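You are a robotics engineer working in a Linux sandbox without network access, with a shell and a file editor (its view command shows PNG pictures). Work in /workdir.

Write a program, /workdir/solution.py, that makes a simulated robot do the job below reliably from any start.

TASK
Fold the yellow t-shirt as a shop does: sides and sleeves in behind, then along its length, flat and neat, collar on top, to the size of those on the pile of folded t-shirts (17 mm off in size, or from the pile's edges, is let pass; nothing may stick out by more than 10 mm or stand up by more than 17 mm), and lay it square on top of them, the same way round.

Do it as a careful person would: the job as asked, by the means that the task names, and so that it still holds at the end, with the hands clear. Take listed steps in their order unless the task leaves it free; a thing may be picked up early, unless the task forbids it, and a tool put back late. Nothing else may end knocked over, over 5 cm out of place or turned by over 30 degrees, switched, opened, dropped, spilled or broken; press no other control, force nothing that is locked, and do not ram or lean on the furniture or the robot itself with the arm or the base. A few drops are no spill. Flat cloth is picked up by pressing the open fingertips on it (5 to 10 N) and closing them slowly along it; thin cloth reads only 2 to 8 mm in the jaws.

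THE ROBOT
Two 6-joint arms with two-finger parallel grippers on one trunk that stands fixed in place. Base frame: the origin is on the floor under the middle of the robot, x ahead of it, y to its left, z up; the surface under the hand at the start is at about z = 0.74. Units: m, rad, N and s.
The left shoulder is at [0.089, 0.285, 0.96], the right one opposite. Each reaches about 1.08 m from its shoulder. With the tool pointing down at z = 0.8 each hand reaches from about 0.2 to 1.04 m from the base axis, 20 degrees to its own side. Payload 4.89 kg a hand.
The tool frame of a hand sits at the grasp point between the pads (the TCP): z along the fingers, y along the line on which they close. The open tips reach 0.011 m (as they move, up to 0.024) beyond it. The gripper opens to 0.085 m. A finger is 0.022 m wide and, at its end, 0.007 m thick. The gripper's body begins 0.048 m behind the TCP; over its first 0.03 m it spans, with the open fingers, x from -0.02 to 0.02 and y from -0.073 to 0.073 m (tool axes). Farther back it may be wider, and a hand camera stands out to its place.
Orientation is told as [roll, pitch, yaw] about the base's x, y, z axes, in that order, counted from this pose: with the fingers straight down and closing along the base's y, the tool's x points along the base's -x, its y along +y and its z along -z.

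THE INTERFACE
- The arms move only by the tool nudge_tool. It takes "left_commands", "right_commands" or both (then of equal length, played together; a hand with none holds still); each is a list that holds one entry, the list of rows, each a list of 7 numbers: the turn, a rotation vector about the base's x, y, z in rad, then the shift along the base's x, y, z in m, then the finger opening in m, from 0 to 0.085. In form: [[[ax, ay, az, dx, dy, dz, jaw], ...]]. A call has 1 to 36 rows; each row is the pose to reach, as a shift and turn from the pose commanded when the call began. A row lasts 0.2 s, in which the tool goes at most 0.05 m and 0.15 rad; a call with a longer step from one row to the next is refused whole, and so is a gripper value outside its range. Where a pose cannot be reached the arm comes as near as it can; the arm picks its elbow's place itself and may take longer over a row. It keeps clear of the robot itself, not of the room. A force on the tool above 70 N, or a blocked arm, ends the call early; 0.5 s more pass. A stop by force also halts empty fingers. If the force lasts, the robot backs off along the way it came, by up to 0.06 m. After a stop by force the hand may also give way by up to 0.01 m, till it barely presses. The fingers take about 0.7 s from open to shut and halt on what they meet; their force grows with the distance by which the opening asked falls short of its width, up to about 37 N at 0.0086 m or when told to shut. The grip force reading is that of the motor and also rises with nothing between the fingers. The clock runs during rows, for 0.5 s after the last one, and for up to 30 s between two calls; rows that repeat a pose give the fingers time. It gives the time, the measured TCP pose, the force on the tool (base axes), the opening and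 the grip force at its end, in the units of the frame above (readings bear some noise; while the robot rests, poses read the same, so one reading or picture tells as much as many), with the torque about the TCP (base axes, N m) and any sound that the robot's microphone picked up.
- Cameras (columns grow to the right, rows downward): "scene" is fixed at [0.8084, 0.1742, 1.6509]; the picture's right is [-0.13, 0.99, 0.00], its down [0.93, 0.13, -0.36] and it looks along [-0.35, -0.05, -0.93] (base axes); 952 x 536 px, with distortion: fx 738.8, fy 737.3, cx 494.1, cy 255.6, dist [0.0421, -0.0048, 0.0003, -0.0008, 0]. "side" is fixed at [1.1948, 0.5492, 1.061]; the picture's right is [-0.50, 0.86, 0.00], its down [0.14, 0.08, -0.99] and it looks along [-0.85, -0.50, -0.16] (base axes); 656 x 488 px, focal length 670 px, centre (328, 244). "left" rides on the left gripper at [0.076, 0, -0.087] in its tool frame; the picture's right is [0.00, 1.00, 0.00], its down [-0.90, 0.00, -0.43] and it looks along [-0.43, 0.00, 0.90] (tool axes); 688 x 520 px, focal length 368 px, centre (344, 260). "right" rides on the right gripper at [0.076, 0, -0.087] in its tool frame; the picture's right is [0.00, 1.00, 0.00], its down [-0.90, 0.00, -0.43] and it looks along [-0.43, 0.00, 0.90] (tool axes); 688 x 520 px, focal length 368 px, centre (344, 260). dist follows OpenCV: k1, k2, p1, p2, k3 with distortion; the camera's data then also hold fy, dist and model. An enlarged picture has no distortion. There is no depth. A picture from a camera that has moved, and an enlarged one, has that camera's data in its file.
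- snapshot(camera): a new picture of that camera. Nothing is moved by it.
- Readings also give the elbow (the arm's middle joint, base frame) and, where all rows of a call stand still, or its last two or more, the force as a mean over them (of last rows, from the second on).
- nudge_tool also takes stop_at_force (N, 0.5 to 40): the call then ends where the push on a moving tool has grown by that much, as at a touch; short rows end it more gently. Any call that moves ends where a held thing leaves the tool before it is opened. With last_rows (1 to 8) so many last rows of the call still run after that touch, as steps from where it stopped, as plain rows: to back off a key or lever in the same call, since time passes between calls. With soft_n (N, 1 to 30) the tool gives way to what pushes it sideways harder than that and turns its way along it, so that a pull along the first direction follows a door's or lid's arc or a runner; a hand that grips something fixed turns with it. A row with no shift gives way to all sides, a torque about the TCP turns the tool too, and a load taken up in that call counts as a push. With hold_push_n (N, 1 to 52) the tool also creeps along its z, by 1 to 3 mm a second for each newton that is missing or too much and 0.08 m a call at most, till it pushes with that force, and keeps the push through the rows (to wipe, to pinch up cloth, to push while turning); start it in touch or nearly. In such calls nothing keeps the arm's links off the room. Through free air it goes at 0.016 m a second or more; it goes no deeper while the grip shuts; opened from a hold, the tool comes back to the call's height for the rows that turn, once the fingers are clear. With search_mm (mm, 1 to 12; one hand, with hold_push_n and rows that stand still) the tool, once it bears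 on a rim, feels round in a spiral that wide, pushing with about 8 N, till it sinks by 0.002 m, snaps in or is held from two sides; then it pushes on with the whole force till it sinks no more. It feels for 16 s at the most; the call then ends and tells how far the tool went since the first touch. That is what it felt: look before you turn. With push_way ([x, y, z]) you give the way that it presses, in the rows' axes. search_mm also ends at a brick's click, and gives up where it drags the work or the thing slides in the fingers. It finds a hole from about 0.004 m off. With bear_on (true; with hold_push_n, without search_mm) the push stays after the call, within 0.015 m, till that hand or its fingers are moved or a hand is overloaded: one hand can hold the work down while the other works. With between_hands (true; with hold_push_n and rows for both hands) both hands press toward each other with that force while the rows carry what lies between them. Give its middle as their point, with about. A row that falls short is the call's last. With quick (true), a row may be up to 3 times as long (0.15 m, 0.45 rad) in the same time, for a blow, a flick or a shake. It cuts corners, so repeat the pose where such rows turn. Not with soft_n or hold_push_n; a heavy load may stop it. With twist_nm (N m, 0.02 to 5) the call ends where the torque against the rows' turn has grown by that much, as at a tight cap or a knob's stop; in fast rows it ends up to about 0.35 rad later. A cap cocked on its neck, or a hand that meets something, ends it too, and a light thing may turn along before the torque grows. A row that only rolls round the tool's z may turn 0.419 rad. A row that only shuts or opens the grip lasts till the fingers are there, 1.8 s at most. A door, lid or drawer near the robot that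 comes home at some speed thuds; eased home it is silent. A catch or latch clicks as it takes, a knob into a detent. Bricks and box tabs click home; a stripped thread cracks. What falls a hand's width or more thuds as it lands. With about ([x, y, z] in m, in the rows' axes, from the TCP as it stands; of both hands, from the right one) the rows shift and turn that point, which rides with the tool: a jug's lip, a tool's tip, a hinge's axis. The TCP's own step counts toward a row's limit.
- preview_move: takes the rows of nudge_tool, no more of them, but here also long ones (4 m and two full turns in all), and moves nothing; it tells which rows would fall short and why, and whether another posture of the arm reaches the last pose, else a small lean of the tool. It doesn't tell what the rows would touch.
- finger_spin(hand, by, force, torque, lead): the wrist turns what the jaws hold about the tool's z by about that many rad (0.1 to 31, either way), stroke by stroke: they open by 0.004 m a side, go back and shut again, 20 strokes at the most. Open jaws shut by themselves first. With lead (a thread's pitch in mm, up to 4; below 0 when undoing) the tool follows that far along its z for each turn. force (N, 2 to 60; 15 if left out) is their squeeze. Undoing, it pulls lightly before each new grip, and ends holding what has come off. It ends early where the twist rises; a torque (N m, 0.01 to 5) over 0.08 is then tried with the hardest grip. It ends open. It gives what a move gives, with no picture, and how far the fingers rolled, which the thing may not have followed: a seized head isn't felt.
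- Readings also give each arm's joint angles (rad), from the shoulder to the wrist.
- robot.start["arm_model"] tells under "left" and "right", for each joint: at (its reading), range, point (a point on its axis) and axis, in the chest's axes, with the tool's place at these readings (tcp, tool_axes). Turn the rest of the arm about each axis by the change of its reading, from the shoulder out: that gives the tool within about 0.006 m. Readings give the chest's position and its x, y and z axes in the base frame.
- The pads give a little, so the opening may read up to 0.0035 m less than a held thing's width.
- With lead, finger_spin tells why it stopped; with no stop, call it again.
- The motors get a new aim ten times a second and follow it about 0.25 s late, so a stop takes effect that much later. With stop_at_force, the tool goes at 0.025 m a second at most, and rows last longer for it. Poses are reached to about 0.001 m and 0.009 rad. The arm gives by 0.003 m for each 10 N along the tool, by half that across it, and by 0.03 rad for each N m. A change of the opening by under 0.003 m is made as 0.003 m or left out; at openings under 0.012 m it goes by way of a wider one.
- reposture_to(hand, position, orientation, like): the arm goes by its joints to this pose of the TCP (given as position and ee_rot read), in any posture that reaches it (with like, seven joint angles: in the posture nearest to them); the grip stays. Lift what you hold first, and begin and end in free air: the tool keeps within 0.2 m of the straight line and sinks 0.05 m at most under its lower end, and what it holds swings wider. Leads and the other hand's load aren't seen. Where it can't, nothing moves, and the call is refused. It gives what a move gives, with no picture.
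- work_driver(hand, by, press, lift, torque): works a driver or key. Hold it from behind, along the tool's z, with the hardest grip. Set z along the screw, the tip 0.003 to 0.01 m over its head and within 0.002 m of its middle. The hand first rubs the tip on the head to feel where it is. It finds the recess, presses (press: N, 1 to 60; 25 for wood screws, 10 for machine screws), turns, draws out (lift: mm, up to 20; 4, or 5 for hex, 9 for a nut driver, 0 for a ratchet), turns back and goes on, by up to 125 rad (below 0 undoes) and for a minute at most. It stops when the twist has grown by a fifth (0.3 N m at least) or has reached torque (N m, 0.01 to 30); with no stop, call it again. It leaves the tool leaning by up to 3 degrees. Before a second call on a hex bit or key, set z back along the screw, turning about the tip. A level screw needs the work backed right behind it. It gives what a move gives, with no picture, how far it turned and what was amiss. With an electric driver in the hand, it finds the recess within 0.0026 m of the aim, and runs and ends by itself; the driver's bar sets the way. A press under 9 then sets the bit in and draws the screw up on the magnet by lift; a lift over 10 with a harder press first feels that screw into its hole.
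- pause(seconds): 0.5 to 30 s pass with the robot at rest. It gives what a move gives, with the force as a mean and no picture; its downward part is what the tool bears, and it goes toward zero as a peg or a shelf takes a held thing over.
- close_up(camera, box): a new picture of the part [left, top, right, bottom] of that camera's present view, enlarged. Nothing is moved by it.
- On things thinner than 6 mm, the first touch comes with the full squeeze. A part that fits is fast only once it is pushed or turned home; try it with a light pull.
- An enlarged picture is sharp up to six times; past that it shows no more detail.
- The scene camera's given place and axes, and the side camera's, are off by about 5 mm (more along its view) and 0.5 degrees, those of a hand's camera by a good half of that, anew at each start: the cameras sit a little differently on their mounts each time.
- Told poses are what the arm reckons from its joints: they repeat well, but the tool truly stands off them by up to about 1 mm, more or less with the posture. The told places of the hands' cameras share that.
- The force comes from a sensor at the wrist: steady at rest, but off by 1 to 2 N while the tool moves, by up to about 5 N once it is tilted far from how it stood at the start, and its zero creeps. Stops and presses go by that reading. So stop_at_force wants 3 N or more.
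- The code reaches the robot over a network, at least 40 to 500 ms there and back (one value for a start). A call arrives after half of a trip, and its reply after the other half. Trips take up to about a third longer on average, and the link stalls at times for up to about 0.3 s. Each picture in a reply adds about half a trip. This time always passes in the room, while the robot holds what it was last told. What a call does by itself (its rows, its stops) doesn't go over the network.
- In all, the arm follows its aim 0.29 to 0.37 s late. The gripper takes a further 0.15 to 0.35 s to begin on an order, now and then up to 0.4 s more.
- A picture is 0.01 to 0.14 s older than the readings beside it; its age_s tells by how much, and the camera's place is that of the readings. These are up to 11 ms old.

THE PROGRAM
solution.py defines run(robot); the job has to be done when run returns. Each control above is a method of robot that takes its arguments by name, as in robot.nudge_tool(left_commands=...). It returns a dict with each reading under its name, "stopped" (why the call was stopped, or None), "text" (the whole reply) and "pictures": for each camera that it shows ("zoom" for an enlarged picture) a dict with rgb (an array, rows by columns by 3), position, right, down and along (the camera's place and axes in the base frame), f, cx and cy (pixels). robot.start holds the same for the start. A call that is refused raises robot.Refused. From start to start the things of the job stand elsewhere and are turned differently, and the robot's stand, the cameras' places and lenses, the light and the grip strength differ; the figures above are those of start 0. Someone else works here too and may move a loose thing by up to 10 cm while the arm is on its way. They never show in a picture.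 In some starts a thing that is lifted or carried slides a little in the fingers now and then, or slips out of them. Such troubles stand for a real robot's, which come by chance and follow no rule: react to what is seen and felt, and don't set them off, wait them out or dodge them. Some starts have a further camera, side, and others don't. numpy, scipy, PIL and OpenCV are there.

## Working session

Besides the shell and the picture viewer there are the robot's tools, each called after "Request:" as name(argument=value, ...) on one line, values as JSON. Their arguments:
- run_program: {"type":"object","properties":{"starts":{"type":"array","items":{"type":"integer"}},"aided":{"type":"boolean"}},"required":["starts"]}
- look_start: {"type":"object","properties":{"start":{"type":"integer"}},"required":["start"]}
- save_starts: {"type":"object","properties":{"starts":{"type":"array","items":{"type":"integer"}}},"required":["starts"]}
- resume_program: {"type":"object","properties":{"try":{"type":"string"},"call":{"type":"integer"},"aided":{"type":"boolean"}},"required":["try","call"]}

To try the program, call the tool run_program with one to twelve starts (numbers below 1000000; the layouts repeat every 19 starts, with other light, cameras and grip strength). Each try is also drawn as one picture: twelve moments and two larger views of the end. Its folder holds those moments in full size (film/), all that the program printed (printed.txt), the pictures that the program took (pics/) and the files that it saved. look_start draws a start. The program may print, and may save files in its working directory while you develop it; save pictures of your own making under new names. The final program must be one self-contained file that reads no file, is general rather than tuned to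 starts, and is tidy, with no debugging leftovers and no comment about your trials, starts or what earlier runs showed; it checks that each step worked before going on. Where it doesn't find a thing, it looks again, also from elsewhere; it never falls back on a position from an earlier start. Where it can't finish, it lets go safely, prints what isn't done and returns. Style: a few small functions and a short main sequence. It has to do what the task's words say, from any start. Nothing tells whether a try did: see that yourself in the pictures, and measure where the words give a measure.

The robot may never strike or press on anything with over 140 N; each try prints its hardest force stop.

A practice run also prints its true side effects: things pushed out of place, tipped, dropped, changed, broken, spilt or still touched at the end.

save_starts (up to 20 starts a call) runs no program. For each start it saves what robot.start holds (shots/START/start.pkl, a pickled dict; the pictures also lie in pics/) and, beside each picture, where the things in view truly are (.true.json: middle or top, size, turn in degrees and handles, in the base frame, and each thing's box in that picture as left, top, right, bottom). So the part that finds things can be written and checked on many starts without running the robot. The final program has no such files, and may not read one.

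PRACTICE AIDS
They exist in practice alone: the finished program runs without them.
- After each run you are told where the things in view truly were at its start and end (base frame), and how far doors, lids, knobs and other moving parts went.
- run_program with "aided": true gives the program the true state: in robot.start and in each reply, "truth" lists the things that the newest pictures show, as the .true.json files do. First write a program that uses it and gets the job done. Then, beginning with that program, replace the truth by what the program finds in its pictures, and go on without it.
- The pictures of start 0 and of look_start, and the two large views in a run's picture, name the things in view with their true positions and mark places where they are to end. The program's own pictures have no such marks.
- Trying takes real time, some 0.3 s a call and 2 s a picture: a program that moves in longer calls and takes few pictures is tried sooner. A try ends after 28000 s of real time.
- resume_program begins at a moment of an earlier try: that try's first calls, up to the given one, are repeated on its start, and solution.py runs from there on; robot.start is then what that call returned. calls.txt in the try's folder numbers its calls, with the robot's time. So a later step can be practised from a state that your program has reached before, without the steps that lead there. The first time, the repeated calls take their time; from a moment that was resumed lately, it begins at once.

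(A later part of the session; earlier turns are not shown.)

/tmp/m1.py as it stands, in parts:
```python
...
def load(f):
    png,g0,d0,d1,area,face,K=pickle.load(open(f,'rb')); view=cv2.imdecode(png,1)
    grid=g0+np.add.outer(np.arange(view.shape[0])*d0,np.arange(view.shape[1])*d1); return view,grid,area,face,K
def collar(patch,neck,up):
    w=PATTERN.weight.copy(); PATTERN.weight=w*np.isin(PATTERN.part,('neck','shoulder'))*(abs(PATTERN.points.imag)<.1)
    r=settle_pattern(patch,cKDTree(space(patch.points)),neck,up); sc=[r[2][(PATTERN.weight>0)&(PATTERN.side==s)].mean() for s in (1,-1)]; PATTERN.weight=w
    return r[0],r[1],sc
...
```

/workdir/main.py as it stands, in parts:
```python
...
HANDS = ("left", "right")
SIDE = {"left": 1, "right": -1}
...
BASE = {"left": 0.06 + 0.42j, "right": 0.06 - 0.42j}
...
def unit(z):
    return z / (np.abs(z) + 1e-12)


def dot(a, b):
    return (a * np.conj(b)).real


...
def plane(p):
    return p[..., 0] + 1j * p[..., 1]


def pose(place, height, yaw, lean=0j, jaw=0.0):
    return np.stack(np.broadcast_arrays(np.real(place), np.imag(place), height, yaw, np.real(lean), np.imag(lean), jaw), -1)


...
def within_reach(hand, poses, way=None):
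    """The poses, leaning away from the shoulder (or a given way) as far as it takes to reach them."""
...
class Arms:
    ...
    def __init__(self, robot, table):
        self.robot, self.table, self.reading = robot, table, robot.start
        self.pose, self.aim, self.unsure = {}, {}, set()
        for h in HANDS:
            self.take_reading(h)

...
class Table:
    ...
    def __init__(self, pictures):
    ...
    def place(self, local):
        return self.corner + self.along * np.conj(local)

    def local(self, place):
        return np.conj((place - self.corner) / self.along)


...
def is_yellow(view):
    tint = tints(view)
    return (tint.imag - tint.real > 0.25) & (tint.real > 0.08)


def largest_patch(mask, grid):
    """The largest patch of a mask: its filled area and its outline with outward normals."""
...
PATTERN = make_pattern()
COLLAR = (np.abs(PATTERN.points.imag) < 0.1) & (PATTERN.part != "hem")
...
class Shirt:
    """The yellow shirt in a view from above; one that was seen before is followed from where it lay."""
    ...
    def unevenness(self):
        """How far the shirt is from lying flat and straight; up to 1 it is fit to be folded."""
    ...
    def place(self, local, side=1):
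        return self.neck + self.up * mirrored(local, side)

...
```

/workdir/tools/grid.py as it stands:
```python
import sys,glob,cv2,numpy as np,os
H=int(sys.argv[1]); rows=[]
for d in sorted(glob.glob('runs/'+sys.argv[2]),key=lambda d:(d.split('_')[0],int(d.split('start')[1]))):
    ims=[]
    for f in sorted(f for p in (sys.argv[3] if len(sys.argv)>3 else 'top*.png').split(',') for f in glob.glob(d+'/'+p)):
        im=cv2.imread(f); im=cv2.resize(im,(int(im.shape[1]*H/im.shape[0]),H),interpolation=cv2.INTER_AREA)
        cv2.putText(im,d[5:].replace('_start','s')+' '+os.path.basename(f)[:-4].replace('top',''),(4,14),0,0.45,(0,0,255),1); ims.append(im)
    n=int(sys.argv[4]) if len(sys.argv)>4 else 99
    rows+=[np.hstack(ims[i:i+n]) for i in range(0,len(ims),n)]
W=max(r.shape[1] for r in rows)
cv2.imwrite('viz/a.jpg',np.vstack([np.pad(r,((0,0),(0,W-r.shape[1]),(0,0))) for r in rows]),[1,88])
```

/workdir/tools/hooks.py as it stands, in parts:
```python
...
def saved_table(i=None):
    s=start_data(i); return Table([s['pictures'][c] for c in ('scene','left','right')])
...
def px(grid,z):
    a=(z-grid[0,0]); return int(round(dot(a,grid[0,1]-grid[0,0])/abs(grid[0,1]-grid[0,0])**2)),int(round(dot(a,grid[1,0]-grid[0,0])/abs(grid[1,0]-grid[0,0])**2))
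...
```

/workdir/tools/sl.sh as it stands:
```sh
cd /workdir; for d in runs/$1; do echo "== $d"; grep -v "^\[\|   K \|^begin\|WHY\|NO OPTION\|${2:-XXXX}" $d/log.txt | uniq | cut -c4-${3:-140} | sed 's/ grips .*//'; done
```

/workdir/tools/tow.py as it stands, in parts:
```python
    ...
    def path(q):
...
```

View /workdir/runs/041_start1/film.png

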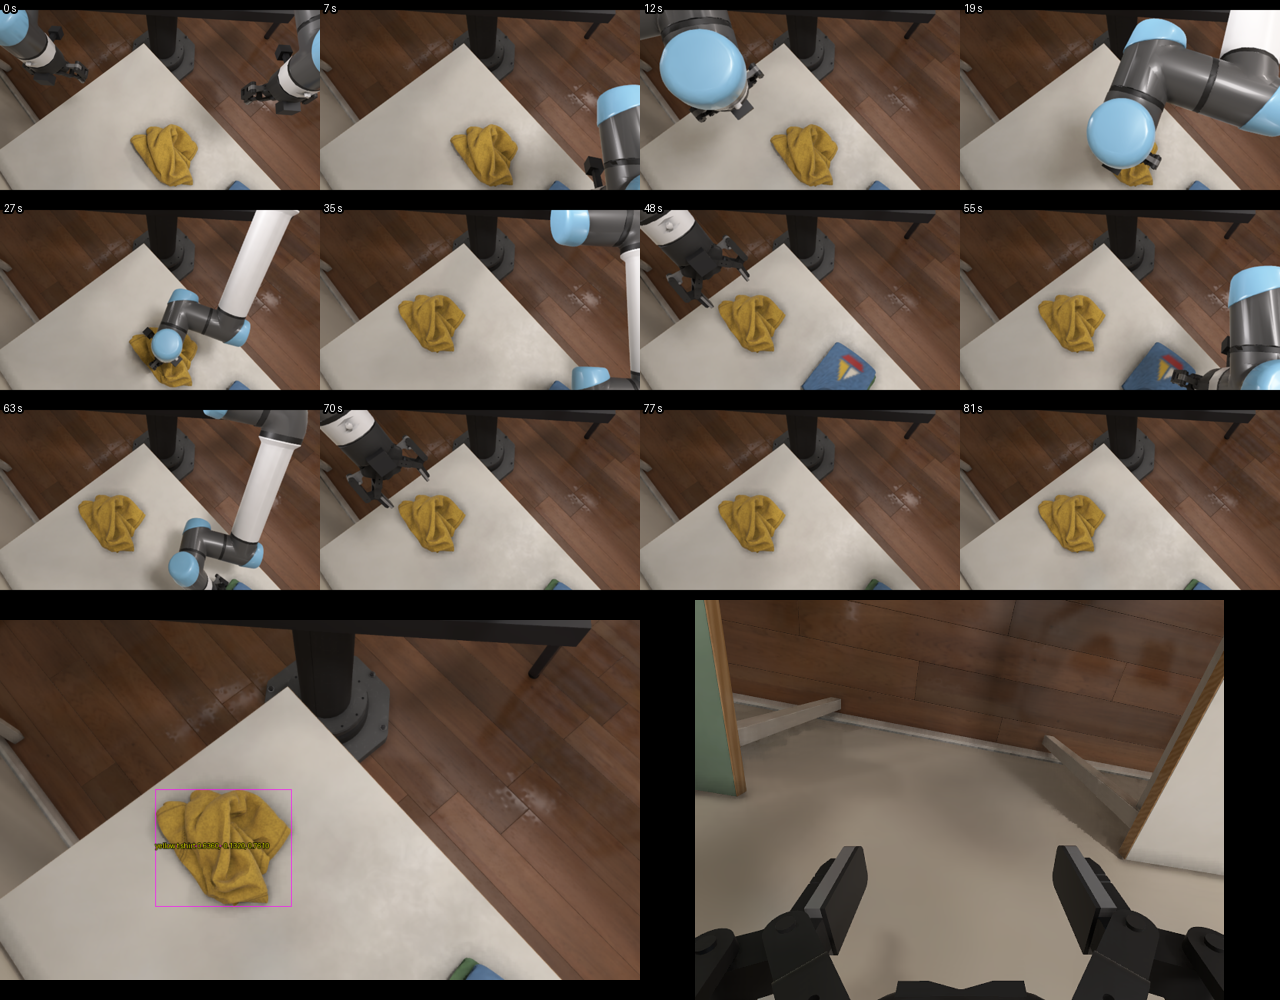

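```bash
cd /workdir; bash tools/sl.sh '036_*' 'PINCH\|MARKS\|PILE\|onpile\|RESULT' 110 | head -100; bash tools/sl.sh '037_*' 'PINCH' 170
```

```text
== runs/036_start0
SHIRT area 0.035 up False score 98 {'neck': (0.8, 0.52), 'shoulder': (0.48, 0.64), 'sleeve': (0.0, 0.0), 'c
PLAN cost 0.02 end (0.42+0.305j) forward 20
SHIRT area 0.098 up True score 205 {'neck': (0.32, 0.82), 'shoulder': (0.78, 0.92), 'sleeve': (0.8, 0.89), 
PLAN cost 0.35 end (0.375+0.29j) forward -0
SHIRT area 0.135 up False score 265 {'neck': (0.68, 0.5), 'shoulder': (0.72, 0.82), 'sleeve': (0.6, 0.85), 
PLAN cost 4.79 end (0.12+0.275j) forward -180
SHIRT area 0.140 up True score 333 {'neck': (0.9, 0.95), 'shoulder': (0.84, 0.8), 'sleeve': (0.58, 0.69), '
PLAN cost 0.19 end (0.405+0.29j) forward 15
SHIRT area 0.139 up False score 309 {'neck': (0.86, 0.83), 'shoulder': (0.96, 0.96), 'sleeve': (0.8, 0.58),
SHIRT area 0.102 up False score 201 {'neck': (0.8, 0.93), 'shoulder': (0.28, 0.89), 'sleeve': (0.0, 0.59), 
PRINT Setback: a pinch came up empty
SHIRT area 0.103 up False score 204 {'neck': (0.8, 0.87), 'shoulder': (0.27, 0.9), 'sleeve': (0.0, 0.67), '
SHIRT area 0.072 up False score 105 {'neck': (0.89, 0.83), 'shoulder': (0.21, 0.54), 'sleeve': (0.0, 0.0), 
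BOX strip 0.430 x 0.176 extent [-0.223 -0.095  0.092] top 0.783 local (0.27+0.272j)
BOX bundle 0.220 x 0.188 extent [-0.111 -0.097  0.099] top 0.777 local (0.118+0.24j)
SLIDE (0.13+0.24j) (0.36+0.24j) 1.76
BOX lined 0.219 x 0.186 extent [-0.111 -0.097  0.101] top 0.777 local (0.358+0.256j)
TOP  78
TOP  77
TOP  71
== runs/036_start1
SHIRT area 0.035 up False score 101 {'neck': (0.85, 0.53), 'shoulder': (0.46, 0.67), 'sleeve': (0.0, 0.03),
PLAN cost 0.13 end (0.39+0.305j) forward 20
SHIRT area 0.097 up True score 187 {'neck': (0.21, 0.59), 'shoulder': (0.8, 0.89), 'sleeve': (0.63, 0.9), '
PLAN cost 0.45 end (0.375+0.29j) forward -0
SHIRT area 0.136 up False score 257 {'neck': (0.52, 0.17), 'shoulder': (0.9, 0.78), 'sleeve': (0.76, 0.51),
PLAN cost 6.49 end (0.105+0.275j) forward -180
SHIRT area 0.139 up True score 302 {'neck': (0.92, 0.87), 'shoulder': (0.88, 0.59), 'sleeve': (0.5, 0.78), 
PLAN cost 0.35 end (0.405+0.29j) forward 15
SHIRT area 0.139 up False score 296 {'neck': (0.87, 0.97), 'shoulder': (0.91, 0.91), 'sleeve': (0.7, 0.93),
SHIRT area 0.108 up False score 216 {'neck': (0.86, 0.87), 'shoulder': (0.41, 0.93), 'sleeve': (0.0, 0.87),
SHIRT area 0.073 up False score 103 {'neck': (0.86, 0.82), 'shoulder': (0.43, 0.46), 'sleeve': (0.0, 0.0), 
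BOX strip 0.436 x 0.175 extent [-0.223 -0.096  0.092] top 0.785 local (0.285+0.255j)
BOX bundle 0.215 x 0.181 extent [-0.109 -0.092  0.099] top 0.781 local (0.127+0.218j)
SLIDE (0.14+0.22j) (0.42+0.21j) 2.01
BOX lined 0.217 x 0.186 extent [-0.111 -0.095  0.099] top 0.780 local (0.421+0.229j)
TOP  89
TOP  86
== runs/036_start10
SHIRT area 0.035 up False score 98 {'neck': (0.75, 0.52), 'shoulder': (0.57, 0.6), 'sleeve': (0.0, 0.0), 'c
PLAN cost 0.02 end (0.405+0.275j) forward 20
SHIRT area 0.102 up True score 194 {'neck': (0.88, 0.96), 'shoulder': (0.6, 0.79), 'sleeve': (0.31, 0.85), 
PLAN cost 0.47 end (0.39+0.29j) forward 9
SHIRT area 0.136 up False score 261 {'neck': (0.91, 0.98), 'shoulder': (0.95, 0.54), 'sleeve': (0.77, 0.14)
PLAN cost 5.57 end (0.12+0.275j) forward -176
SHIRT area 0.139 up True score 301 {'neck': (0.82, 0.95), 'shoulder': (0.4, 0.94), 'sleeve': (0.6, 0.79), '
PLAN cost 0.26 end (0.39+0.29j) forward 9
SHIRT area 0.137 up False score 246 {'neck': (0.93, 0.0), 'shoulder': (0.89, 0.01), 'sleeve': (0.9, 0.59), 
PLAN cost 5.60 end (0.12+0.275j) forward -176
SHIRT area 0.138 up True score 289 {'neck': (0.83, 0.97), 'shoulder': (0.5, 0.71), 'sleeve': (0.41, 0.7), '
PLAN cost 0.27 end (0.39+0.29j) forward 9
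SHIRT area 0.132 up False score 265 {'neck': (0.87, 0.87), 'shoulder': (0.91, 0.94), 'sleeve': (0.08, 0.66)
SHIRT area 0.106 up False score 205 {'neck': (0.76, 0.91), 'shoulder': (0.33, 0.94), 'sleeve': (0.0, 0.64),
SHIRT area 0.073 up False score 109 {'neck': (0.97, 0.74), 'shoulder': (0.43, 0.44), 'sleeve': (0.0, 0.0), 
BOX strip 0.441 x 0.179 extent [-0.224 -0.093  0.093] top 0.792 local (0.268+0.267j)
BOX bundle 0.207 x 0.181 extent [-0.105 -0.094  0.096] top 0.786 local (0.126+0.27j)
SLIDE (0.14+0.27j) (0.34+0.35j) 1.78
BOX lined 0.207 x 0.185 extent [-0.104 -0.097  0.096] top 0.780 local (0.338+0.369j)
TOP  84
TOP  81
== runs/036_start14
SHIRT area 0.035 up False score 97 {'neck': (0.75, 0.52), 'shoulder': (0.55, 0.59), 'sleeve': (0.0, 0.0), '
PLAN cost 0.33 end (0.465+0.275j) forward 9
SHIRT area 0.110 up True score 273 {'neck': (0.78, 0.91), 'shoulder': (0.85, 0.89), 'sleeve': (0.88, 0.89),
PLAN cost 0.40 end (0.39+0.29j) forward 4
SHIRT area 0.135 up False score 226 {'neck': (0.32, 0.24), 'shoulder': (0.85, 0.86), 'sleeve': (0.64, 0.88)
PLAN cost 3.61 end (0.12+0.29j) forward 180
SHIRT area 0.141 up True score 306 {'neck': (0.92, 0.92), 'shoulder': (0.95, 0.86), 'sleeve': (0.41, 0.69),
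PLAN cost 0.19 end (0.405+0.29j) forward 9
SHIRT area 0.137 up False score 204 {'neck': (0.53, 0.23), 'shoulder': (0.87, 0.74), 'sleeve': (0.35, 0.53)
PLAN cost 3.61 end (0.12+0.29j) forward 180
SHIRT area 0.140 up True score 276 {'neck': (0.97, 0.91), 'shoulder': (0.72, 0.94), 'sleeve': (0.52, 0.63),
PLAN cost 0.19 end (0.405+0.29j) forward 9
SHIRT area 0.136 up False score 229 {'neck': (0.98, 0.6), 'shoulder': (0.89, 0.16), 'sleeve': (0.65, 0.23),
PLAN cost 3.65 end (0.12+0.29j) forward 180
SHIRT area 0.143 up True score 311 {'neck': (0.97, 0.93), 'shoulder': (0.92, 0.88), 'sleeve': (0.51, 0.83),
PLAN cost 0.19 end (0.405+0.29j) forward 9
SHIRT area 0.137 up False score 223 {'neck': (0.6, 0.8), 'shoulder': (0.93, 0.41), 'sleeve': (0.55, 0.33), 
PLAN cost 3.63 end (0.12+0.29j) forward 180
SHIRT area 0.144 up True score 284 {'neck': (0.94, 0.92), 'shoulder': (0.89, 0.81), 'sleeve': (0.62, 0.74),
PLAN cost 0.20 end (0.405+0.29j) forward 9
SHIRT area 0.138 up False score 262 {'neck': (0.84, 0.93), 'shoulder': (0.98, 0.4), 'sleeve': (0.7, 0.58), 
PLAN cost 3.62 end (0.12+0.29j) forward 180
SHIRT area 0.142 up True score 313 {'neck': (0.96, 0.91), 'shoulder': (0.88, 0.93), 'sleeve': (0.33, 0.82),
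PLAN cost 0.19 end (0.405+0.29j) forward 9
SHIRT area 0.135 up False score 228 {'neck': (0.89, 0.88), 'shoulder': (0.95, 0.29), 'sleeve': (0.64, 0.23)
PLAN cost 3.64 end (0.12+0.29j) forward 180
SHIRT area 0.145 up True score 284 {'neck': (0.93, 0.91), 'shoulder': (0.91, 0.91), 'sleeve': (0.59, 0.67),
PLAN cost 0.19 end (0.405+0.29j) forward 9
== runs/036_start16
SHIRT area 0.035 up False score 101 {'neck': (0.87, 0.52), 'shoulder': (0.44, 0.68), 'sleeve': (0.0, 0.03),
PLAN cost 0.12 end (0.39+0.29j) forward 25
SHIRT area 0.106 up True score 234 {'neck': (0.81, 0.96), 'shoulder': (0.46, 0.82), 'sleeve': (0.6, 0.97), 
PLAN cost 0.75 end (0.39+0.29j) forward 10
SHIRT area 0.138 up False score 220 {'neck': (0.78, 0.62), 'shoulder': (0.92, 0.48), 'sleeve': (0.6, 0.3), 
SLIDE (0.26+0.28j) (0.22+0.22j) 1.05
SHIRT area 0.106 up False score 154 {'neck': (0.03, 0.03), 'shoulder': (0.84, 0.84), 'sleeve': (0.02, 0.75)
SLIDE (0.22+0.23j) (0.22+0.22j) 0.52
SHIRT area 0.099 up False score 128 {'neck': (0.56, 0.35), 'shoulder': (0.74, 0.0), 'sleeve': (0.88, 0.0), 
== runs/037_start2
SLIDE (0.34+0.22j) (0.35+0.24j) -1.54
BOX lined 0.215 x 0.184 extent [-0.109 -0.093  0.1  ] top 0.785 local (0.335+0.241j)
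MARKS lined hem(68,44,11) hem(58,-10,13) cuff(11,32,17) cuff(-52,20,13) neck(96,6,2)
UME AT 10
TOP landed 86
BOX onpile 0.214 x 0.186 extent [-0.109 -0.095  0.103] top 0.826 local (0.64+0.153j)
RESULT off (up,side) mm (-2.7+3.8j) turn -91.0 misfit 206
MARKS onpile hem(80,46,51) hem(66,-13,53) cuff(17,29,58) cuff(-47,19,58) neck(97,5,44)
PILES onpile [('blue', [0.839, 0.323, 0.771], None), ('green', [0.855, 0.324, 0.75], None)]
SLIDE (0.65+0.15j) (0.63+0.14j) 1.59
BOX onpile 0.205 x 0.185 extent [-0.11  -0.094  0.102] top 0.831 local (0.633+0.154j)
RESULT off (up,side) mm (-2.9-3j) turn -29.2 misfit 66
MARKS onpile hem(82,39,51) hem(60,-21,51) cuff(12,32,57) cuff(-45,24,58) neck(89,0,46)
PILES onpile [('blue', [0.839, 0.323, 0.771], None), ('green', [0.855, 0.324, 0.75], None)]
```

```bash
cd /workdir && diff <(sed -n '/^def lay_choices/,/^def better_place/p' tools/main_v35.py) <(sed -n '/^def lay_choices/,/^def better_place/p' main.py) | cut -c1-200 | head -90; grep -n "^SHOULDER_GRIP" tools/main_v35.py; python3 tools/grid.py 250 '036_*' 'top0[1-7]*shirt.png' 7
```

```text
2,3c2,3
<     """Ends and directions for dragging a hanging shirt out flat, the best first."""
<     ends = table.place(np.add.outer(np.arange(0.0, 0.6, 0.015), 1j * np.arange(0.05, 0.6, 0.015))).reshape(-1, 1)
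---
>     """Costs, ends, directions and lines of the hands for dragging a hanging shirt out flat, the best first."""
>     ends = table.place(np.add.outer(np.arange(0.0, 0.6, 0.02), 1j * np.arange(0.05, 0.6, 0.02))).reshape(-1, 1)
14a15
>         cost += (np.maximum(0, 0.27 - begin.real) / 0.03) ** 2
16,17c17,18
<             cost += strain(h, ends + spot.real * forward + SIDE[h] * spot.imag * across, 0.86)
<     free = table.local(pile.points).real.min()
---
>             cost += np.minimum(1.5, strain(h, ends + spot.real * forward + SIDE[h] * spot.imag * across, 0.86))
>     free = table.local(pile.patch.points).real.min()
22,23c23,24
<     order = np.argsort(cost, axis=None)[np.arange(25) ** 2]
<     return [(cost[i, j], ends[i, 0], forward[j], across[j]) for i, j in zip(*np.unravel_index(order, cost.shape))]
---
>     i, j = np.unravel_index(np.argsort(cost, axis=None)[:1200], cost.shape)
>     return cost[i, j], ends[i, 0], forward[j], across[j]
37c38
<         for t in (0.25, 0.5, 0.75):
---
>         for t in (0.25, 0.5, 0.75, 1):
39,40c40,41
<             lift[h].append(np.r_[space(place, 0.05 + (plan.drop - 0.01) * t ** 0.6), (lift[h][0] + t * (top - lift[h][0]))[3:]])
<         lift[h].append(top)
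---
>             lift[h].append(lift[h][0] + t * (top - lift[h][0]))
>             lift[h][-1][..., :3] = space(place, 0.05 + (plan.drop - 0.01) * t ** 0.6)
48,65c49,65
< def plan_lay(arms, pile, edges, hold):
<     """The cheapest safe way to take two edges (place, outward normal) and lay the shirt out by them."""
<     plans, body = [], -(edges[0][1] + edges[1][1]) if hold["splay"] else None
<     for pair in (edges, edges[::-1]):
<         edge = dict(zip(HANDS, pair))
<         line = edge["left"][0] - edge["right"][0]
<         plan = SimpleNamespace(across=unit(line), body=body, outwards={h: edge[h][1] for h in HANDS}, **hold)
<         plan.tilt = float(np.clip(3 * (0.15 - abs(line) / 2), 0, 0.25))
<         options = [edge_grips(h, *edge[h], plan.bite, -SIDE[h] * plan.tilt * plan.across) for h in HANDS]
<         options = [dict(zip(HANDS, grips)) for grips in product(*options)]
<         options = [grips for grips in options if clearance(grips, arms.table) > 0.02]
<         choices = lay_choices(arms.table, pile, plan) if options else []
<         for (cost, plan.end, plan.forward, plan.turned), plan.grips in product(choices, options):
<             lift, drag = lay_paths(plan, plan.grips, min(plan.half, abs(line) / 2))
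<             wide = lay_paths(plan, plan.grips, plan.half)[1]
<             if all(arms.room({h: lift[h] + path[h] for h in HANDS}, plan.grips) > 0.02 for path in (drag, wide)):
<                 plan.cost = cost + sum(strain(h, edge[h][0], 0.88) for h in HANDS)
<                 plans.append(plan)
---
> def lay_ways(arms, pile, edge, hold, extra_tilt):
>     """Safe ways for the hands to take their edges (place, outward normal) and lay the shirt out by them."""
>     line = edge["left"][0] - edge["right"][0]
>     plan = SimpleNamespace(across=unit(line), outwards={h: edge[h][1] for h in HANDS}, **hold)
>     plan.body = -sum(plan.outwards.values()) if plan.splay else None
>     plan.tilt, near = np.clip(3 * (0.15 - abs(line) / 2), 0, 0.25) + extra_tilt, min(plan.half, abs(line) / 2)
>     options = [dict(zip(HANDS, grips)) for grips in product(*(edge_grips(h, *edge[h], plan.bite, -SIDE[h] * plan.tilt * plan.across) for h in HANDS))]
>     options = [grips for grips in options if clearance(grips, arms.table) > 0.02]
>     costs, *choices = lay_choices(arms.table, pile, plan) if options else [None]
>     for plan.grips in options:
>         plan.end, plan.forward, plan.turned = choices
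>         lift, drag = lay_paths(plan, plan.grips, near)[0], lay_paths(plan, plan.grips, plan.half)[1]
>         for k in roomy([{h: (lift[h] + drag[h])[k] for h in HANDS} for k in (-1, 4, 2, -2)], arms.table)[:100:11]:
>             plan.end, plan.forward, plan.turned = (choice[k] for choice in choices)
>             lift, drag = lay_paths(plan, plan.grips, near)
>             if all(arms.room({h: lift[h] + path[h] for h in HANDS}, plan.grips) > 0.02 for path in (drag, lay_paths(plan, plan.grips, plan.half)[1])):
>                 yield SimpleNamespace(cost=costs[k] + 5 * extra_tilt + sum(strain(h, edge[h][0], 0.88) for h in HANDS), **vars(plan))
67c67,75
<     return min(plans, key=lambda p: p.cost, default=None)
---
> 
> 
> def plan_lay(arms, pile, edges, hold):
>     """The cheapest safe way, if any, to lay the shirt out by two edges."""
>     plans = []
>     for extra_tilt, pair in product((0.0, 0.3), (edges, edges[::-1])):
>         if not plans or not extra_tilt or min(plan.cost for plan in plans) > 4:
>             plans += lay_ways(arms, pile, dict(zip(HANDS, pair)), hold, extra_tilt)
>     return min(plans, key=lambda plan: plan.cost, default=None)
91c99
<         misses = [max(0.006, abs(shirt.edge_near(spot) - spot)) for spot in spots]
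---
>         misses = [max(0.011, abs(shirt.edge_near(spot) - spot)) for spot in spots]
94c102
<                        footprint=[z + 0.085 for z in (0.05j, CUFF_TOP, HEM_CORNER)],
---
>                        footprint=[z + 0.085 for z in (0.05j, CUFF_TOP, HEM_CORNER)] + [-0.375 + 0.08j] * int(shirt.face_up),
24:SHOULDER_GRIP, SHOULDER_EXTRA, HEM_TAPER, LENGTH_EXTRA, ARCH, EDGE_AHEAD = 0.17, 0.006, 0.012, 0.033, 0.5, 0.03
```

View /workdir/viz/a.jpg

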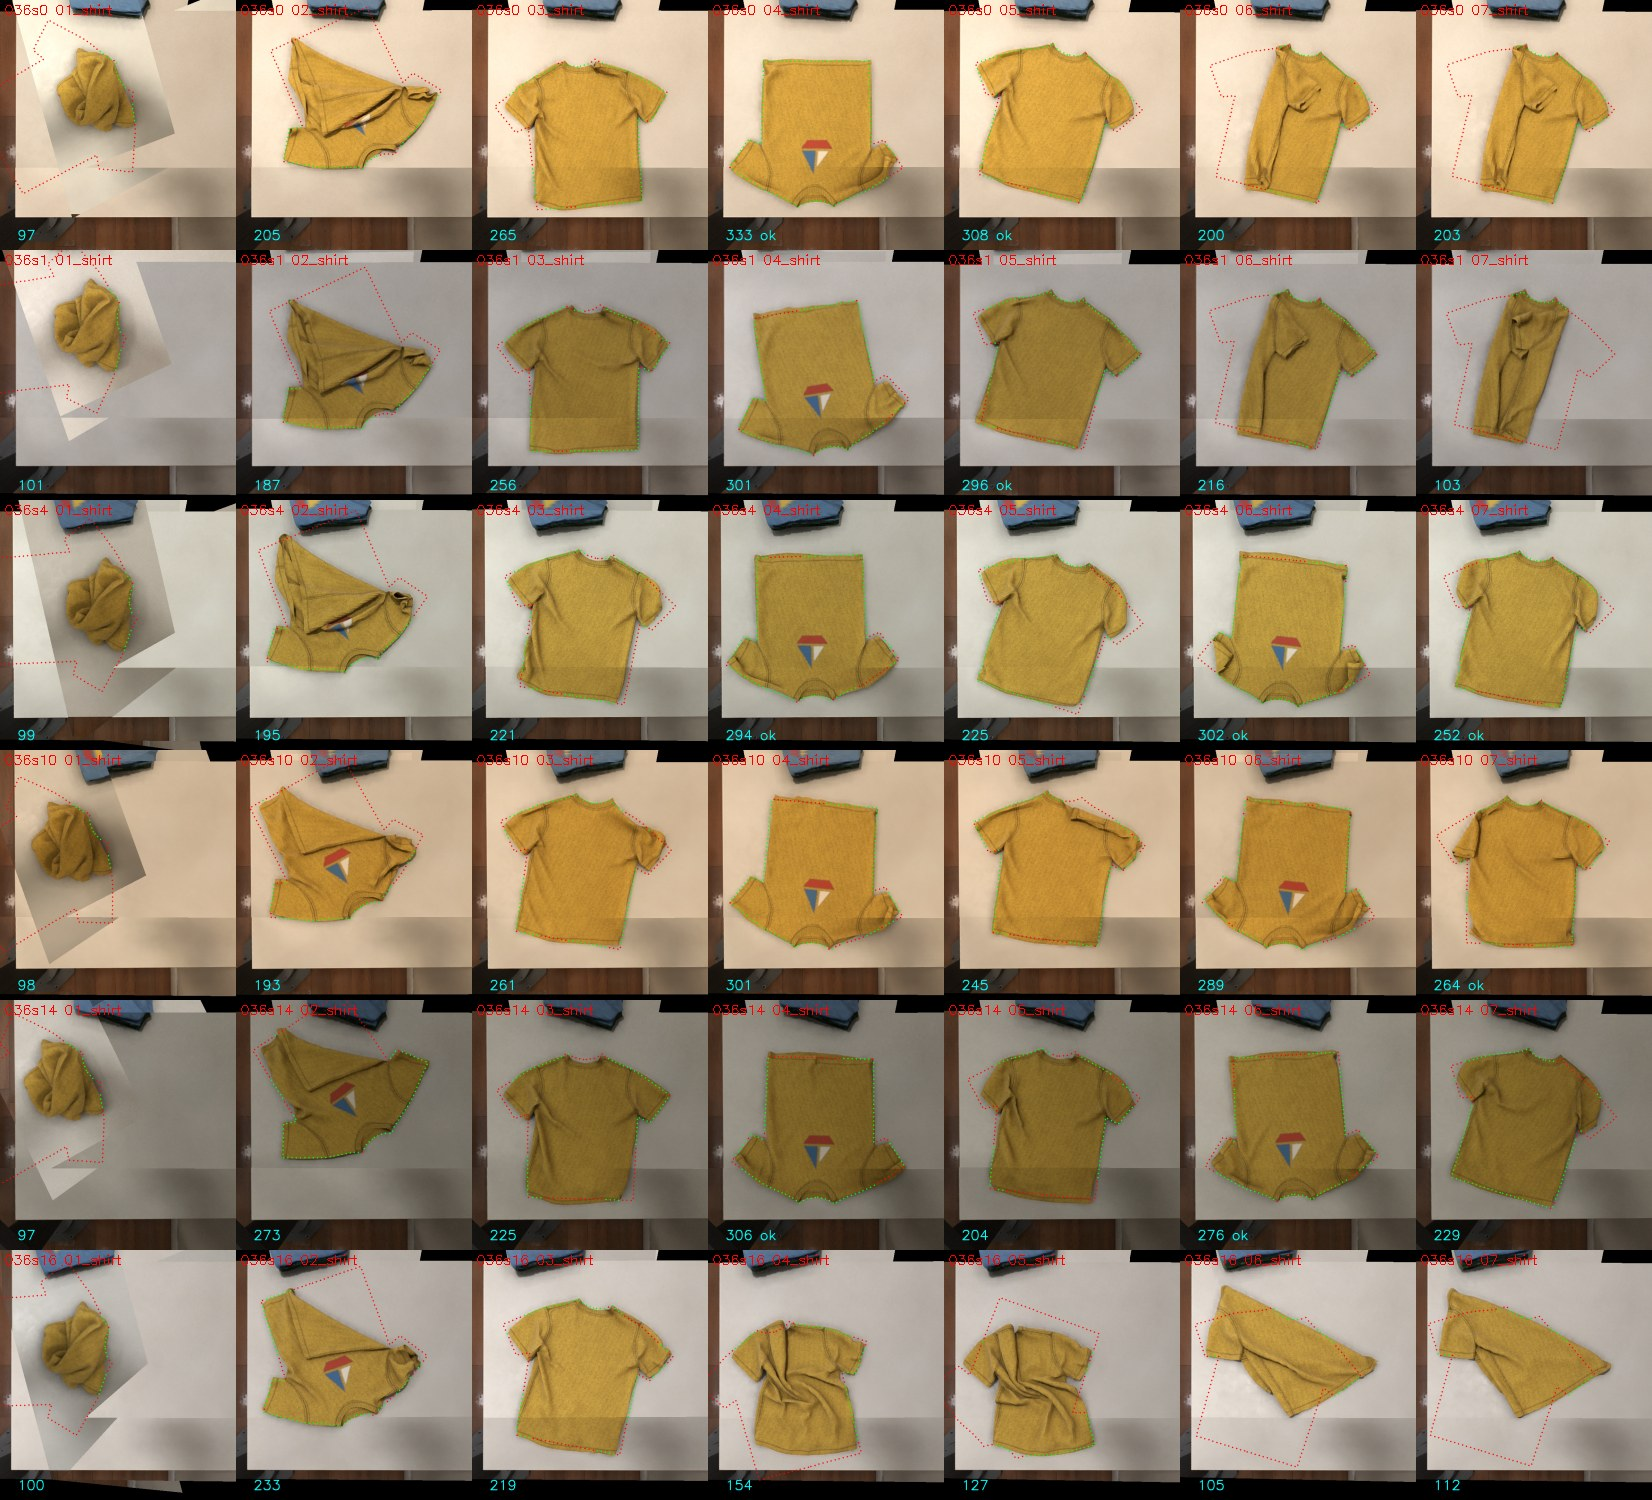

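```bash
cd /tmp/runs/999_start0 && cat > /tmp/dbg10.py <<'E'
import sys,pickle,time; sys.path[:0]=['/workdir/tools','/workdir']
from hooks import *
for st,end,fw,res in ((1,.42+.29j,20,'flap'),(3,.42+.29j,16,'flap'),(12,.42+.29j,20,'ok'),(15,.42+.29j,15,'ok'),(0,.405+.29j,15,'ok'),(1,.405+.29j,15,'ok'),(10,.39+.29j,9,'flap/ok'),(14,.405+.29j,9,'ok'),(6,.44+.27j,-5,'ok'),(8,.42+.27j,5,'ok'),(5,.46+.29j,10,'?'),(1,.1+.27j,180,'ok')):
    T=saved_table(st); f=T.along*np.exp(-1j*np.radians(fw)); across=1j*f*np.sign((1j*f).imag); out=[]
    for h in HANDS:
        splay=.53*SIDE[h]*np.sign(dot(across,1j*f)); tr=-f*np.exp(1j*splay)
        q=within_reach(h,pose(T.place(end)+SIDE[h]*.18*across,.012,np.angle(f)+np.pi/2+splay,.55*tr))[0]; l=plane(q[4:6])/tr
        out.append('%s d %.2f trail %.2f side %.2f'%(h,abs(plane(q)-BASE[h]),l.real,l.imag))
    print(st,res,out,np.round(T.local(BASE['right']),2))
E
python3 /tmp/dbg10.py; grep "lay_out<spread\|let_go<lay\|pinch<lay" /workdir/runs/040_start1/log.txt | sed -n '34,50p' | cut -c1-170
```

```text
1 flap ['left d 0.70 trail 0.55 side -0.00', 'right d 0.88 trail 0.18 side -0.18'] (-0.44+0.09j)
3 flap ['left d 0.70 trail 0.55 side -0.00', 'right d 0.90 trail 0.09 side -0.18'] (-0.44+0.08j)
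12 ok ['left d 0.75 trail 0.55 side -0.00', 'right d 0.90 trail 0.10 side -0.19'] (-0.44+0.04j)
15 ok ['left d 0.66 trail 0.55 side -0.00', 'right d 0.88 trail 0.17 side -0.16'] (-0.44+0.13j)
0 ok ['left d 0.64 trail 0.55 side -0.00', 'right d 0.86 trail 0.23 side -0.14'] (-0.44+0.14j)
1 ok ['left d 0.68 trail 0.55 side -0.00', 'right d 0.88 trail 0.14 side -0.15'] (-0.44+0.09j)
10 flap/ok ['left d 0.63 trail 0.55 side 0.00', 'right d 0.87 trail 0.16 side -0.13'] (-0.45+0.15j)
14 ok ['left d 0.55 trail 0.55 side 0.00', 'right d 0.85 trail 0.26 side -0.13'] (-0.45+0.25j)
6 ok ['left d 0.75 trail 0.55 side -0.00', 'right d 0.63 trail 0.55 side -0.00'] (-0.17+0.47j)
8 ok ['left d 1.01 trail 0.38 side 0.61', 'right d 0.69 trail 0.55 side -0.00'] (-0.23+0.17j)
5 ? ['left d 0.99 trail 0.34 side 0.54', 'right d 0.65 trail 0.55 side -0.00'] (-0.17+0.21j)
1 ok ['left d 0.59 trail 0.55 side 0.00', 'right d 0.65 trail 0.55 side 0.00'] (-0.44+0.09j)
[62 t=142.9 w=548] pinch<lay_out<spread | l [0.7511, 0.2181, 0.7642] F[-0.1, 0.0, 0.5] j0.0365 | r [0.8961, -0.0935, 0.7651] F[0.3, 0.2, 2.6] j0.0367 
[63 t=145.5 w=568] pinch<lay_out<spread | l [0.7406, 0.2029, 0.766] F[0.7, 0.9, 3.2] j0.0035 | r [0.8777, -0.0919, 0.7671] F[1.7, 0.5, 5.2] j0.004 
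[64 t=149.1 w=616] lay_out<spread | l [0.7295, 0.2407, 1.1533] F[0.7, -0.3, -1.2] j0.0035 | r [0.9532, -0.0077, 1.1471] F[-0.2, -1.7, 1.3] j0.0035 
[65 t=150.6 w=628] lay_out<spread | l [0.7164, 0.2527, 1.1536] F[2.3, -3.0, -0.7] j0.0035 | r [0.9651, -0.0203, 1.1469] F[-2.3, -0.1, 1.6] j0.004 
[66 t=153.9 w=671] lay_out<spread | l [0.4281, -0.0394, 0.7745] F[2.9, -2.9, 0.2] j0.004 | r [0.6889, -0.3035, 0.7734] F[-2.3, 2.3, 1.6] j0.004 
[67 t=155.6 w=694] let_go<lay_out<spread | l [0.4271, -0.0385, 0.7788] F[1.2, -0.9, 0.8] j0.02 | r [0.691, -0.3029, 0.7771] F[-0.1, -0.6, 0.9] j0.02 
[68 t=157.2 w=708] let_go<lay_out<spread | l [0.3864, -0.0494, 0.8683] F[1.4, -0.8, 0.1] j0.02 | r [0.68, -0.3434, 0.8675] F[-0.2, -0.4, -0.2] j0.02 
[73 t=171.5 w=727] travel<pinch<lay_out | l [0.4275, -0.0448, 0.8739] F[0.4, 0.1, 0.2] j0.0372 | r [0.6678, -0.2906, 0.873] F[-0.3, 0.1, 0.2] j0.0372 
[74 t=174.2 w=750] pinch<lay_out<spread | l [0.4269, -0.0452, 0.7638] F[1.0, 0.2, 2.2] j0.0375 | r [0.6686, -0.2908, 0.764] F[-0.5, -0.2, 4.2] j0.0375 
[75 t=176.8 w=785] pinch<lay_out<spread | l [0.4447, -0.0417, 0.7659] F[0.5, -0.4, 3.9] j0.0035 | r [0.674, -0.2733, 0.7661] F[-0.3, -1.4, 5.2] j0.0032 
[76 t=180.0 w=802] lay_out<spread | l [0.3719, 0.0347, 1.1532] F[0.1, -0.9, -0.8] j0.0032 | r [0.5164, -0.2743, 1.1532] F[0.0, 0.7, -0.4] j0.0032 
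[77 t=181.8 w=810] lay_out<spread | l [0.3651, 0.0494, 1.1525] F[1.0, -3.2, 0.3] j0.0035 | r [0.5236, -0.2897, 1.1529] F[-1.3, 3.5, -0.3] j0.0032 stopped in row 1 (right 
[78 t=184.9 w=831] lay_out<spread | l [0.7426, 0.2154, 0.7731] F[0.2, -1.1, -1.0] j0.0035 | r [0.8833, -0.1093, 0.7751] F[-1.1, 2.0, -0.2] j0.0032 
[79 t=186.6 w=840] let_go<lay_out<spread | l [0.7428, 0.2151, 0.7777] F[-0.4, 0.2, -0.6] j0.0205 | r [0.8842, -0.1096, 0.7781] F[-0.3, 0.7, 0.0] j0.0205 
[80 t=188.2 w=849] let_go<lay_out<spread | l [0.7675, 0.2498, 0.8683] F[-0.8, 0.8, -0.4] j0.0205 | r [0.9084, -0.142, 0.8681] F[0.0, -0.1, -0.6] j0.02 
[85 t=202.2 w=866] travel<pinch<lay_out | l [0.7567, 0.2126, 0.8724] F[-0.1, -0.1, -0.1] j0.0372 | r [0.9009, -0.1001, 0.8737] F[0.2, 0.5, 0.2] j0.0372 
[86 t=203.9 w=873] pinch<lay_out<spread | l [0.7569, 0.213, 0.7638] F[-0.5, 0.6, 2.0] j0.0372 | r [0.902, -0.0998, 0.765] F[0.0, -0.5, 2.7] j0.0372 
```

```bash
cd /workdir && ls runs/040_start8/ runs/040_start8/pics | head -30; sed -n 1,40p tools/dataset.py
```

```text
runs/040_start8/:
calls.txt
film
film.png
log.txt
pics
printed.txt
solution.py
top01_shirt.png
top02_shirt.png
top03_shirt.png
top04_shirt.png
top05_shirt.png
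top06_shirt.png
top07_shirt.png
top08_shirt.png
top09_shirt.png
top10_shirt.png

runs/040_start8/pics:
000_left.json
000_left.png
000_right.json
000_right.png
000_scene.json
000_scene.png
000_side.json
000_side.png
002_right.json
002_right.png
"""dataset.py 'runglob,..' -> /tmp/ds/RUN_k.pkl with (view crop, patch) of each logged SHIRT with area>.06"""
import sys,glob,re,pickle; sys.path.insert(0,'/workdir/tools')
from hooks import *
from geo import loadpic
os.makedirs('/tmp/ds',exist_ok=True)
for d in sorted(x for g in sys.argv[1].split(',') for x in glob.glob('runs/'+g)):
    t=saved_table(int(d.split('start')[1]))
    files=[f for f in sorted(glob.glob(d+'/pics/*.png')) if re.search('(left|right).png',f) and '/000_' not in f]
    k=n=0
    grid = t.place(np.add.outer(np.arange(1.0, -0.1, -0.001), 1j * np.arange(-0.08, 0.72, 0.001)))[350:,:760]
    for l in open(d+'/log.txt'):
        if re.search(r"snapshot \{'camera': '(left|right)",l): k+=1
        if l.startswith('      K'): K=l
        m=re.match(r'   SHIRT area (\S+) up (\S+)',l)
        if m:
            n+=1
            if float(m[1])>.06:
                view=top_view([loadpic(f) for f in files[k-2:k]],grid,.003)
                pickle.dump((cv2.imencode('.png',view)[1],grid[0,0],grid[1,0]-grid[0,0],grid[0,1]-grid[0,0],float(m[1]),m[2]=='True',K),open(f'/tmp/ds/{d[5:]}_{n:02d}.pkl','wb'))
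```

```bash
cd /workdir && python3 tools/dataset.py '040_*,039_*,036_*' && cat > /tmp/collars.py <<'E'
import sys,glob,pickle; sys.path[:0]=['/workdir/tools','/workdir']
from main import *
from hooks import px
tiles=[]
for f in sorted(glob.glob('/tmp/ds/03[69]*.pkl')+glob.glob('/tmp/ds/040*.pkl')):
    enc,g0,dr,dc,area,face,K=pickle.load(open(f,'rb'))
    if area<.128 or face: continue
    view=cv2.imdecode(enc,1); grid=g0+np.add.outer(np.arange(view.shape[0])*dr,np.arange(view.shape[1])*dc)
    p=largest_patch(is_yellow(view),grid); s=Shirt.__new__(Shirt); Shirt.__init__(s,view,grid,p)
    g=s.neck+s.up*np.add.outer(np.arange(.03,-.20,-.0016),1j*np.arange(.265,-.265,-.0016))
    rows,cols=(((g-g0)/e).real.astype(np.float32) for e in (dr,dc)); im=cv2.remap(view,cols,rows,cv2.INTER_AREA)
    for q in (s.collar.place+s.collar.up*PATTERN.points[COLLAR]): cv2.circle(im,px(g,q),1,(255,0,0),-1)
    spine, hem = s.collar.place - sum(s.hem_corners.values()) / 2, s.hem_corners[1] - s.hem_corners[-1]
    outline = (s.points - s.collar.place) / unit(spine); waists = [np.ptp(np.r_[0, outline.imag[np.abs(outline.real + d) < 0.004]]) for d in (0.25, 0.33)]
    cv2.putText(im,'%s c%.2f u%.1f'%(f[8:-4].replace('start',''),s.collar.match,s.unevenness()),(60,105),0,.45,(0,0,255),1)
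    cv2.putText(im,'L%.0f w%.0f %.0f h%.0f'%(1000*abs(spine),1000*waists[0],1000*waists[1],1000*abs(hem)),(70,125),0,.45,(0,0,255),1)
    tiles.append(im[...,::-1])
n=6; tiles+=[tiles[0]*0]*(-len(tiles)%n); cv2.imwrite('/workdir/viz/a.jpg',np.vstack([np.hstack(tiles[i:i+n]) for i in range(0,len(tiles),n)])); print(len(tiles))
E
python3 /tmp/collars.py
```

```text
Traceback (most recent call last):
  File "/tmp/collars.py", line 9, in <module>
    p=largest_patch(is_yellow(view),grid); s=Shirt.__new__(Shirt); Shirt.__init__(s,view,grid,p)
                                                                   ~~~~~~~~~~~~~~^^^^^^^^^^^^^^^
  File "/workdir/tools/hooks.py", line 47, in wrapped
    if after: after(r,*a,**k)
              ~~~~~^^^^^^^^^^
  File "/workdir/tools/hooks.py", line 55, in _shirt
    say('   SHIRT area %.3f up %s score %.0f uneven %.2f collar %.2f at %s dir %.0f'%(patch.area,s.face_up,s.match,s.unevenness(),s.collar.match,np.round(S.arms.table.local(s.centre),2),np.degrees(np.angle(np.conj(s.up/S.arms.table.along)))))
                                                                                                                                                          ^^^^^^^^^^^^
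AttributeError: 'NoneType' object has no attribute 'table'
```

View /workdir/viz/a.jpg

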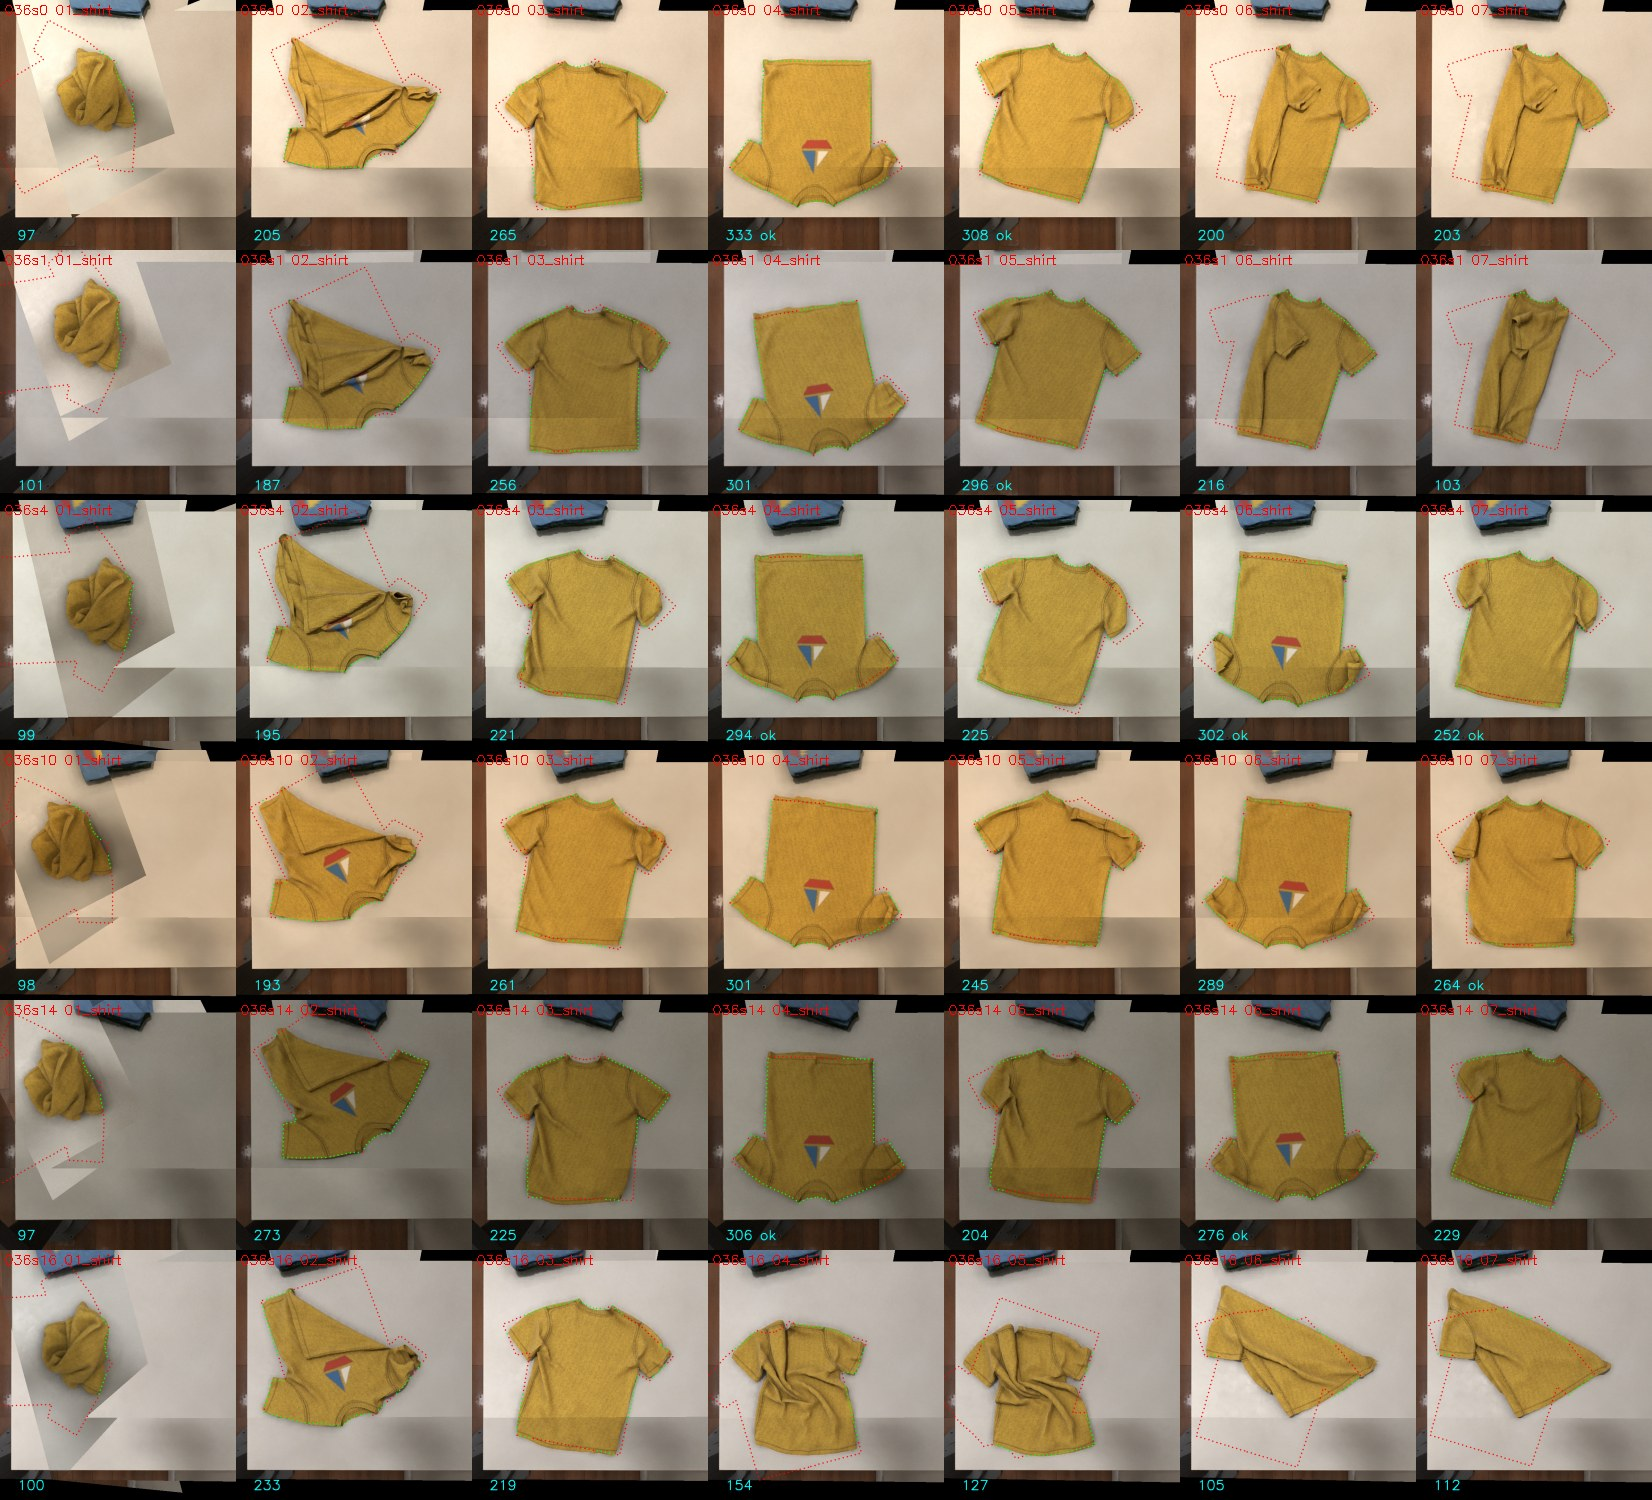

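```bash
cd /workdir && rm -f top0*_shirt.png log.txt; sed -i 's/^from hooks import px/def px(grid,z):\n    a=(z-grid[0,0]); return int(round(dot(a,grid[0,1]-grid[0,0])\/abs(grid[0,1]-grid[0,0])**2)),int(round(dot(a,grid[1,0]-grid[0,0])\/abs(grid[1,0]-grid[0,0])**2))/' /tmp/collars.py && python3 /tmp/collars.py && echo done
```

```text
48
done
```

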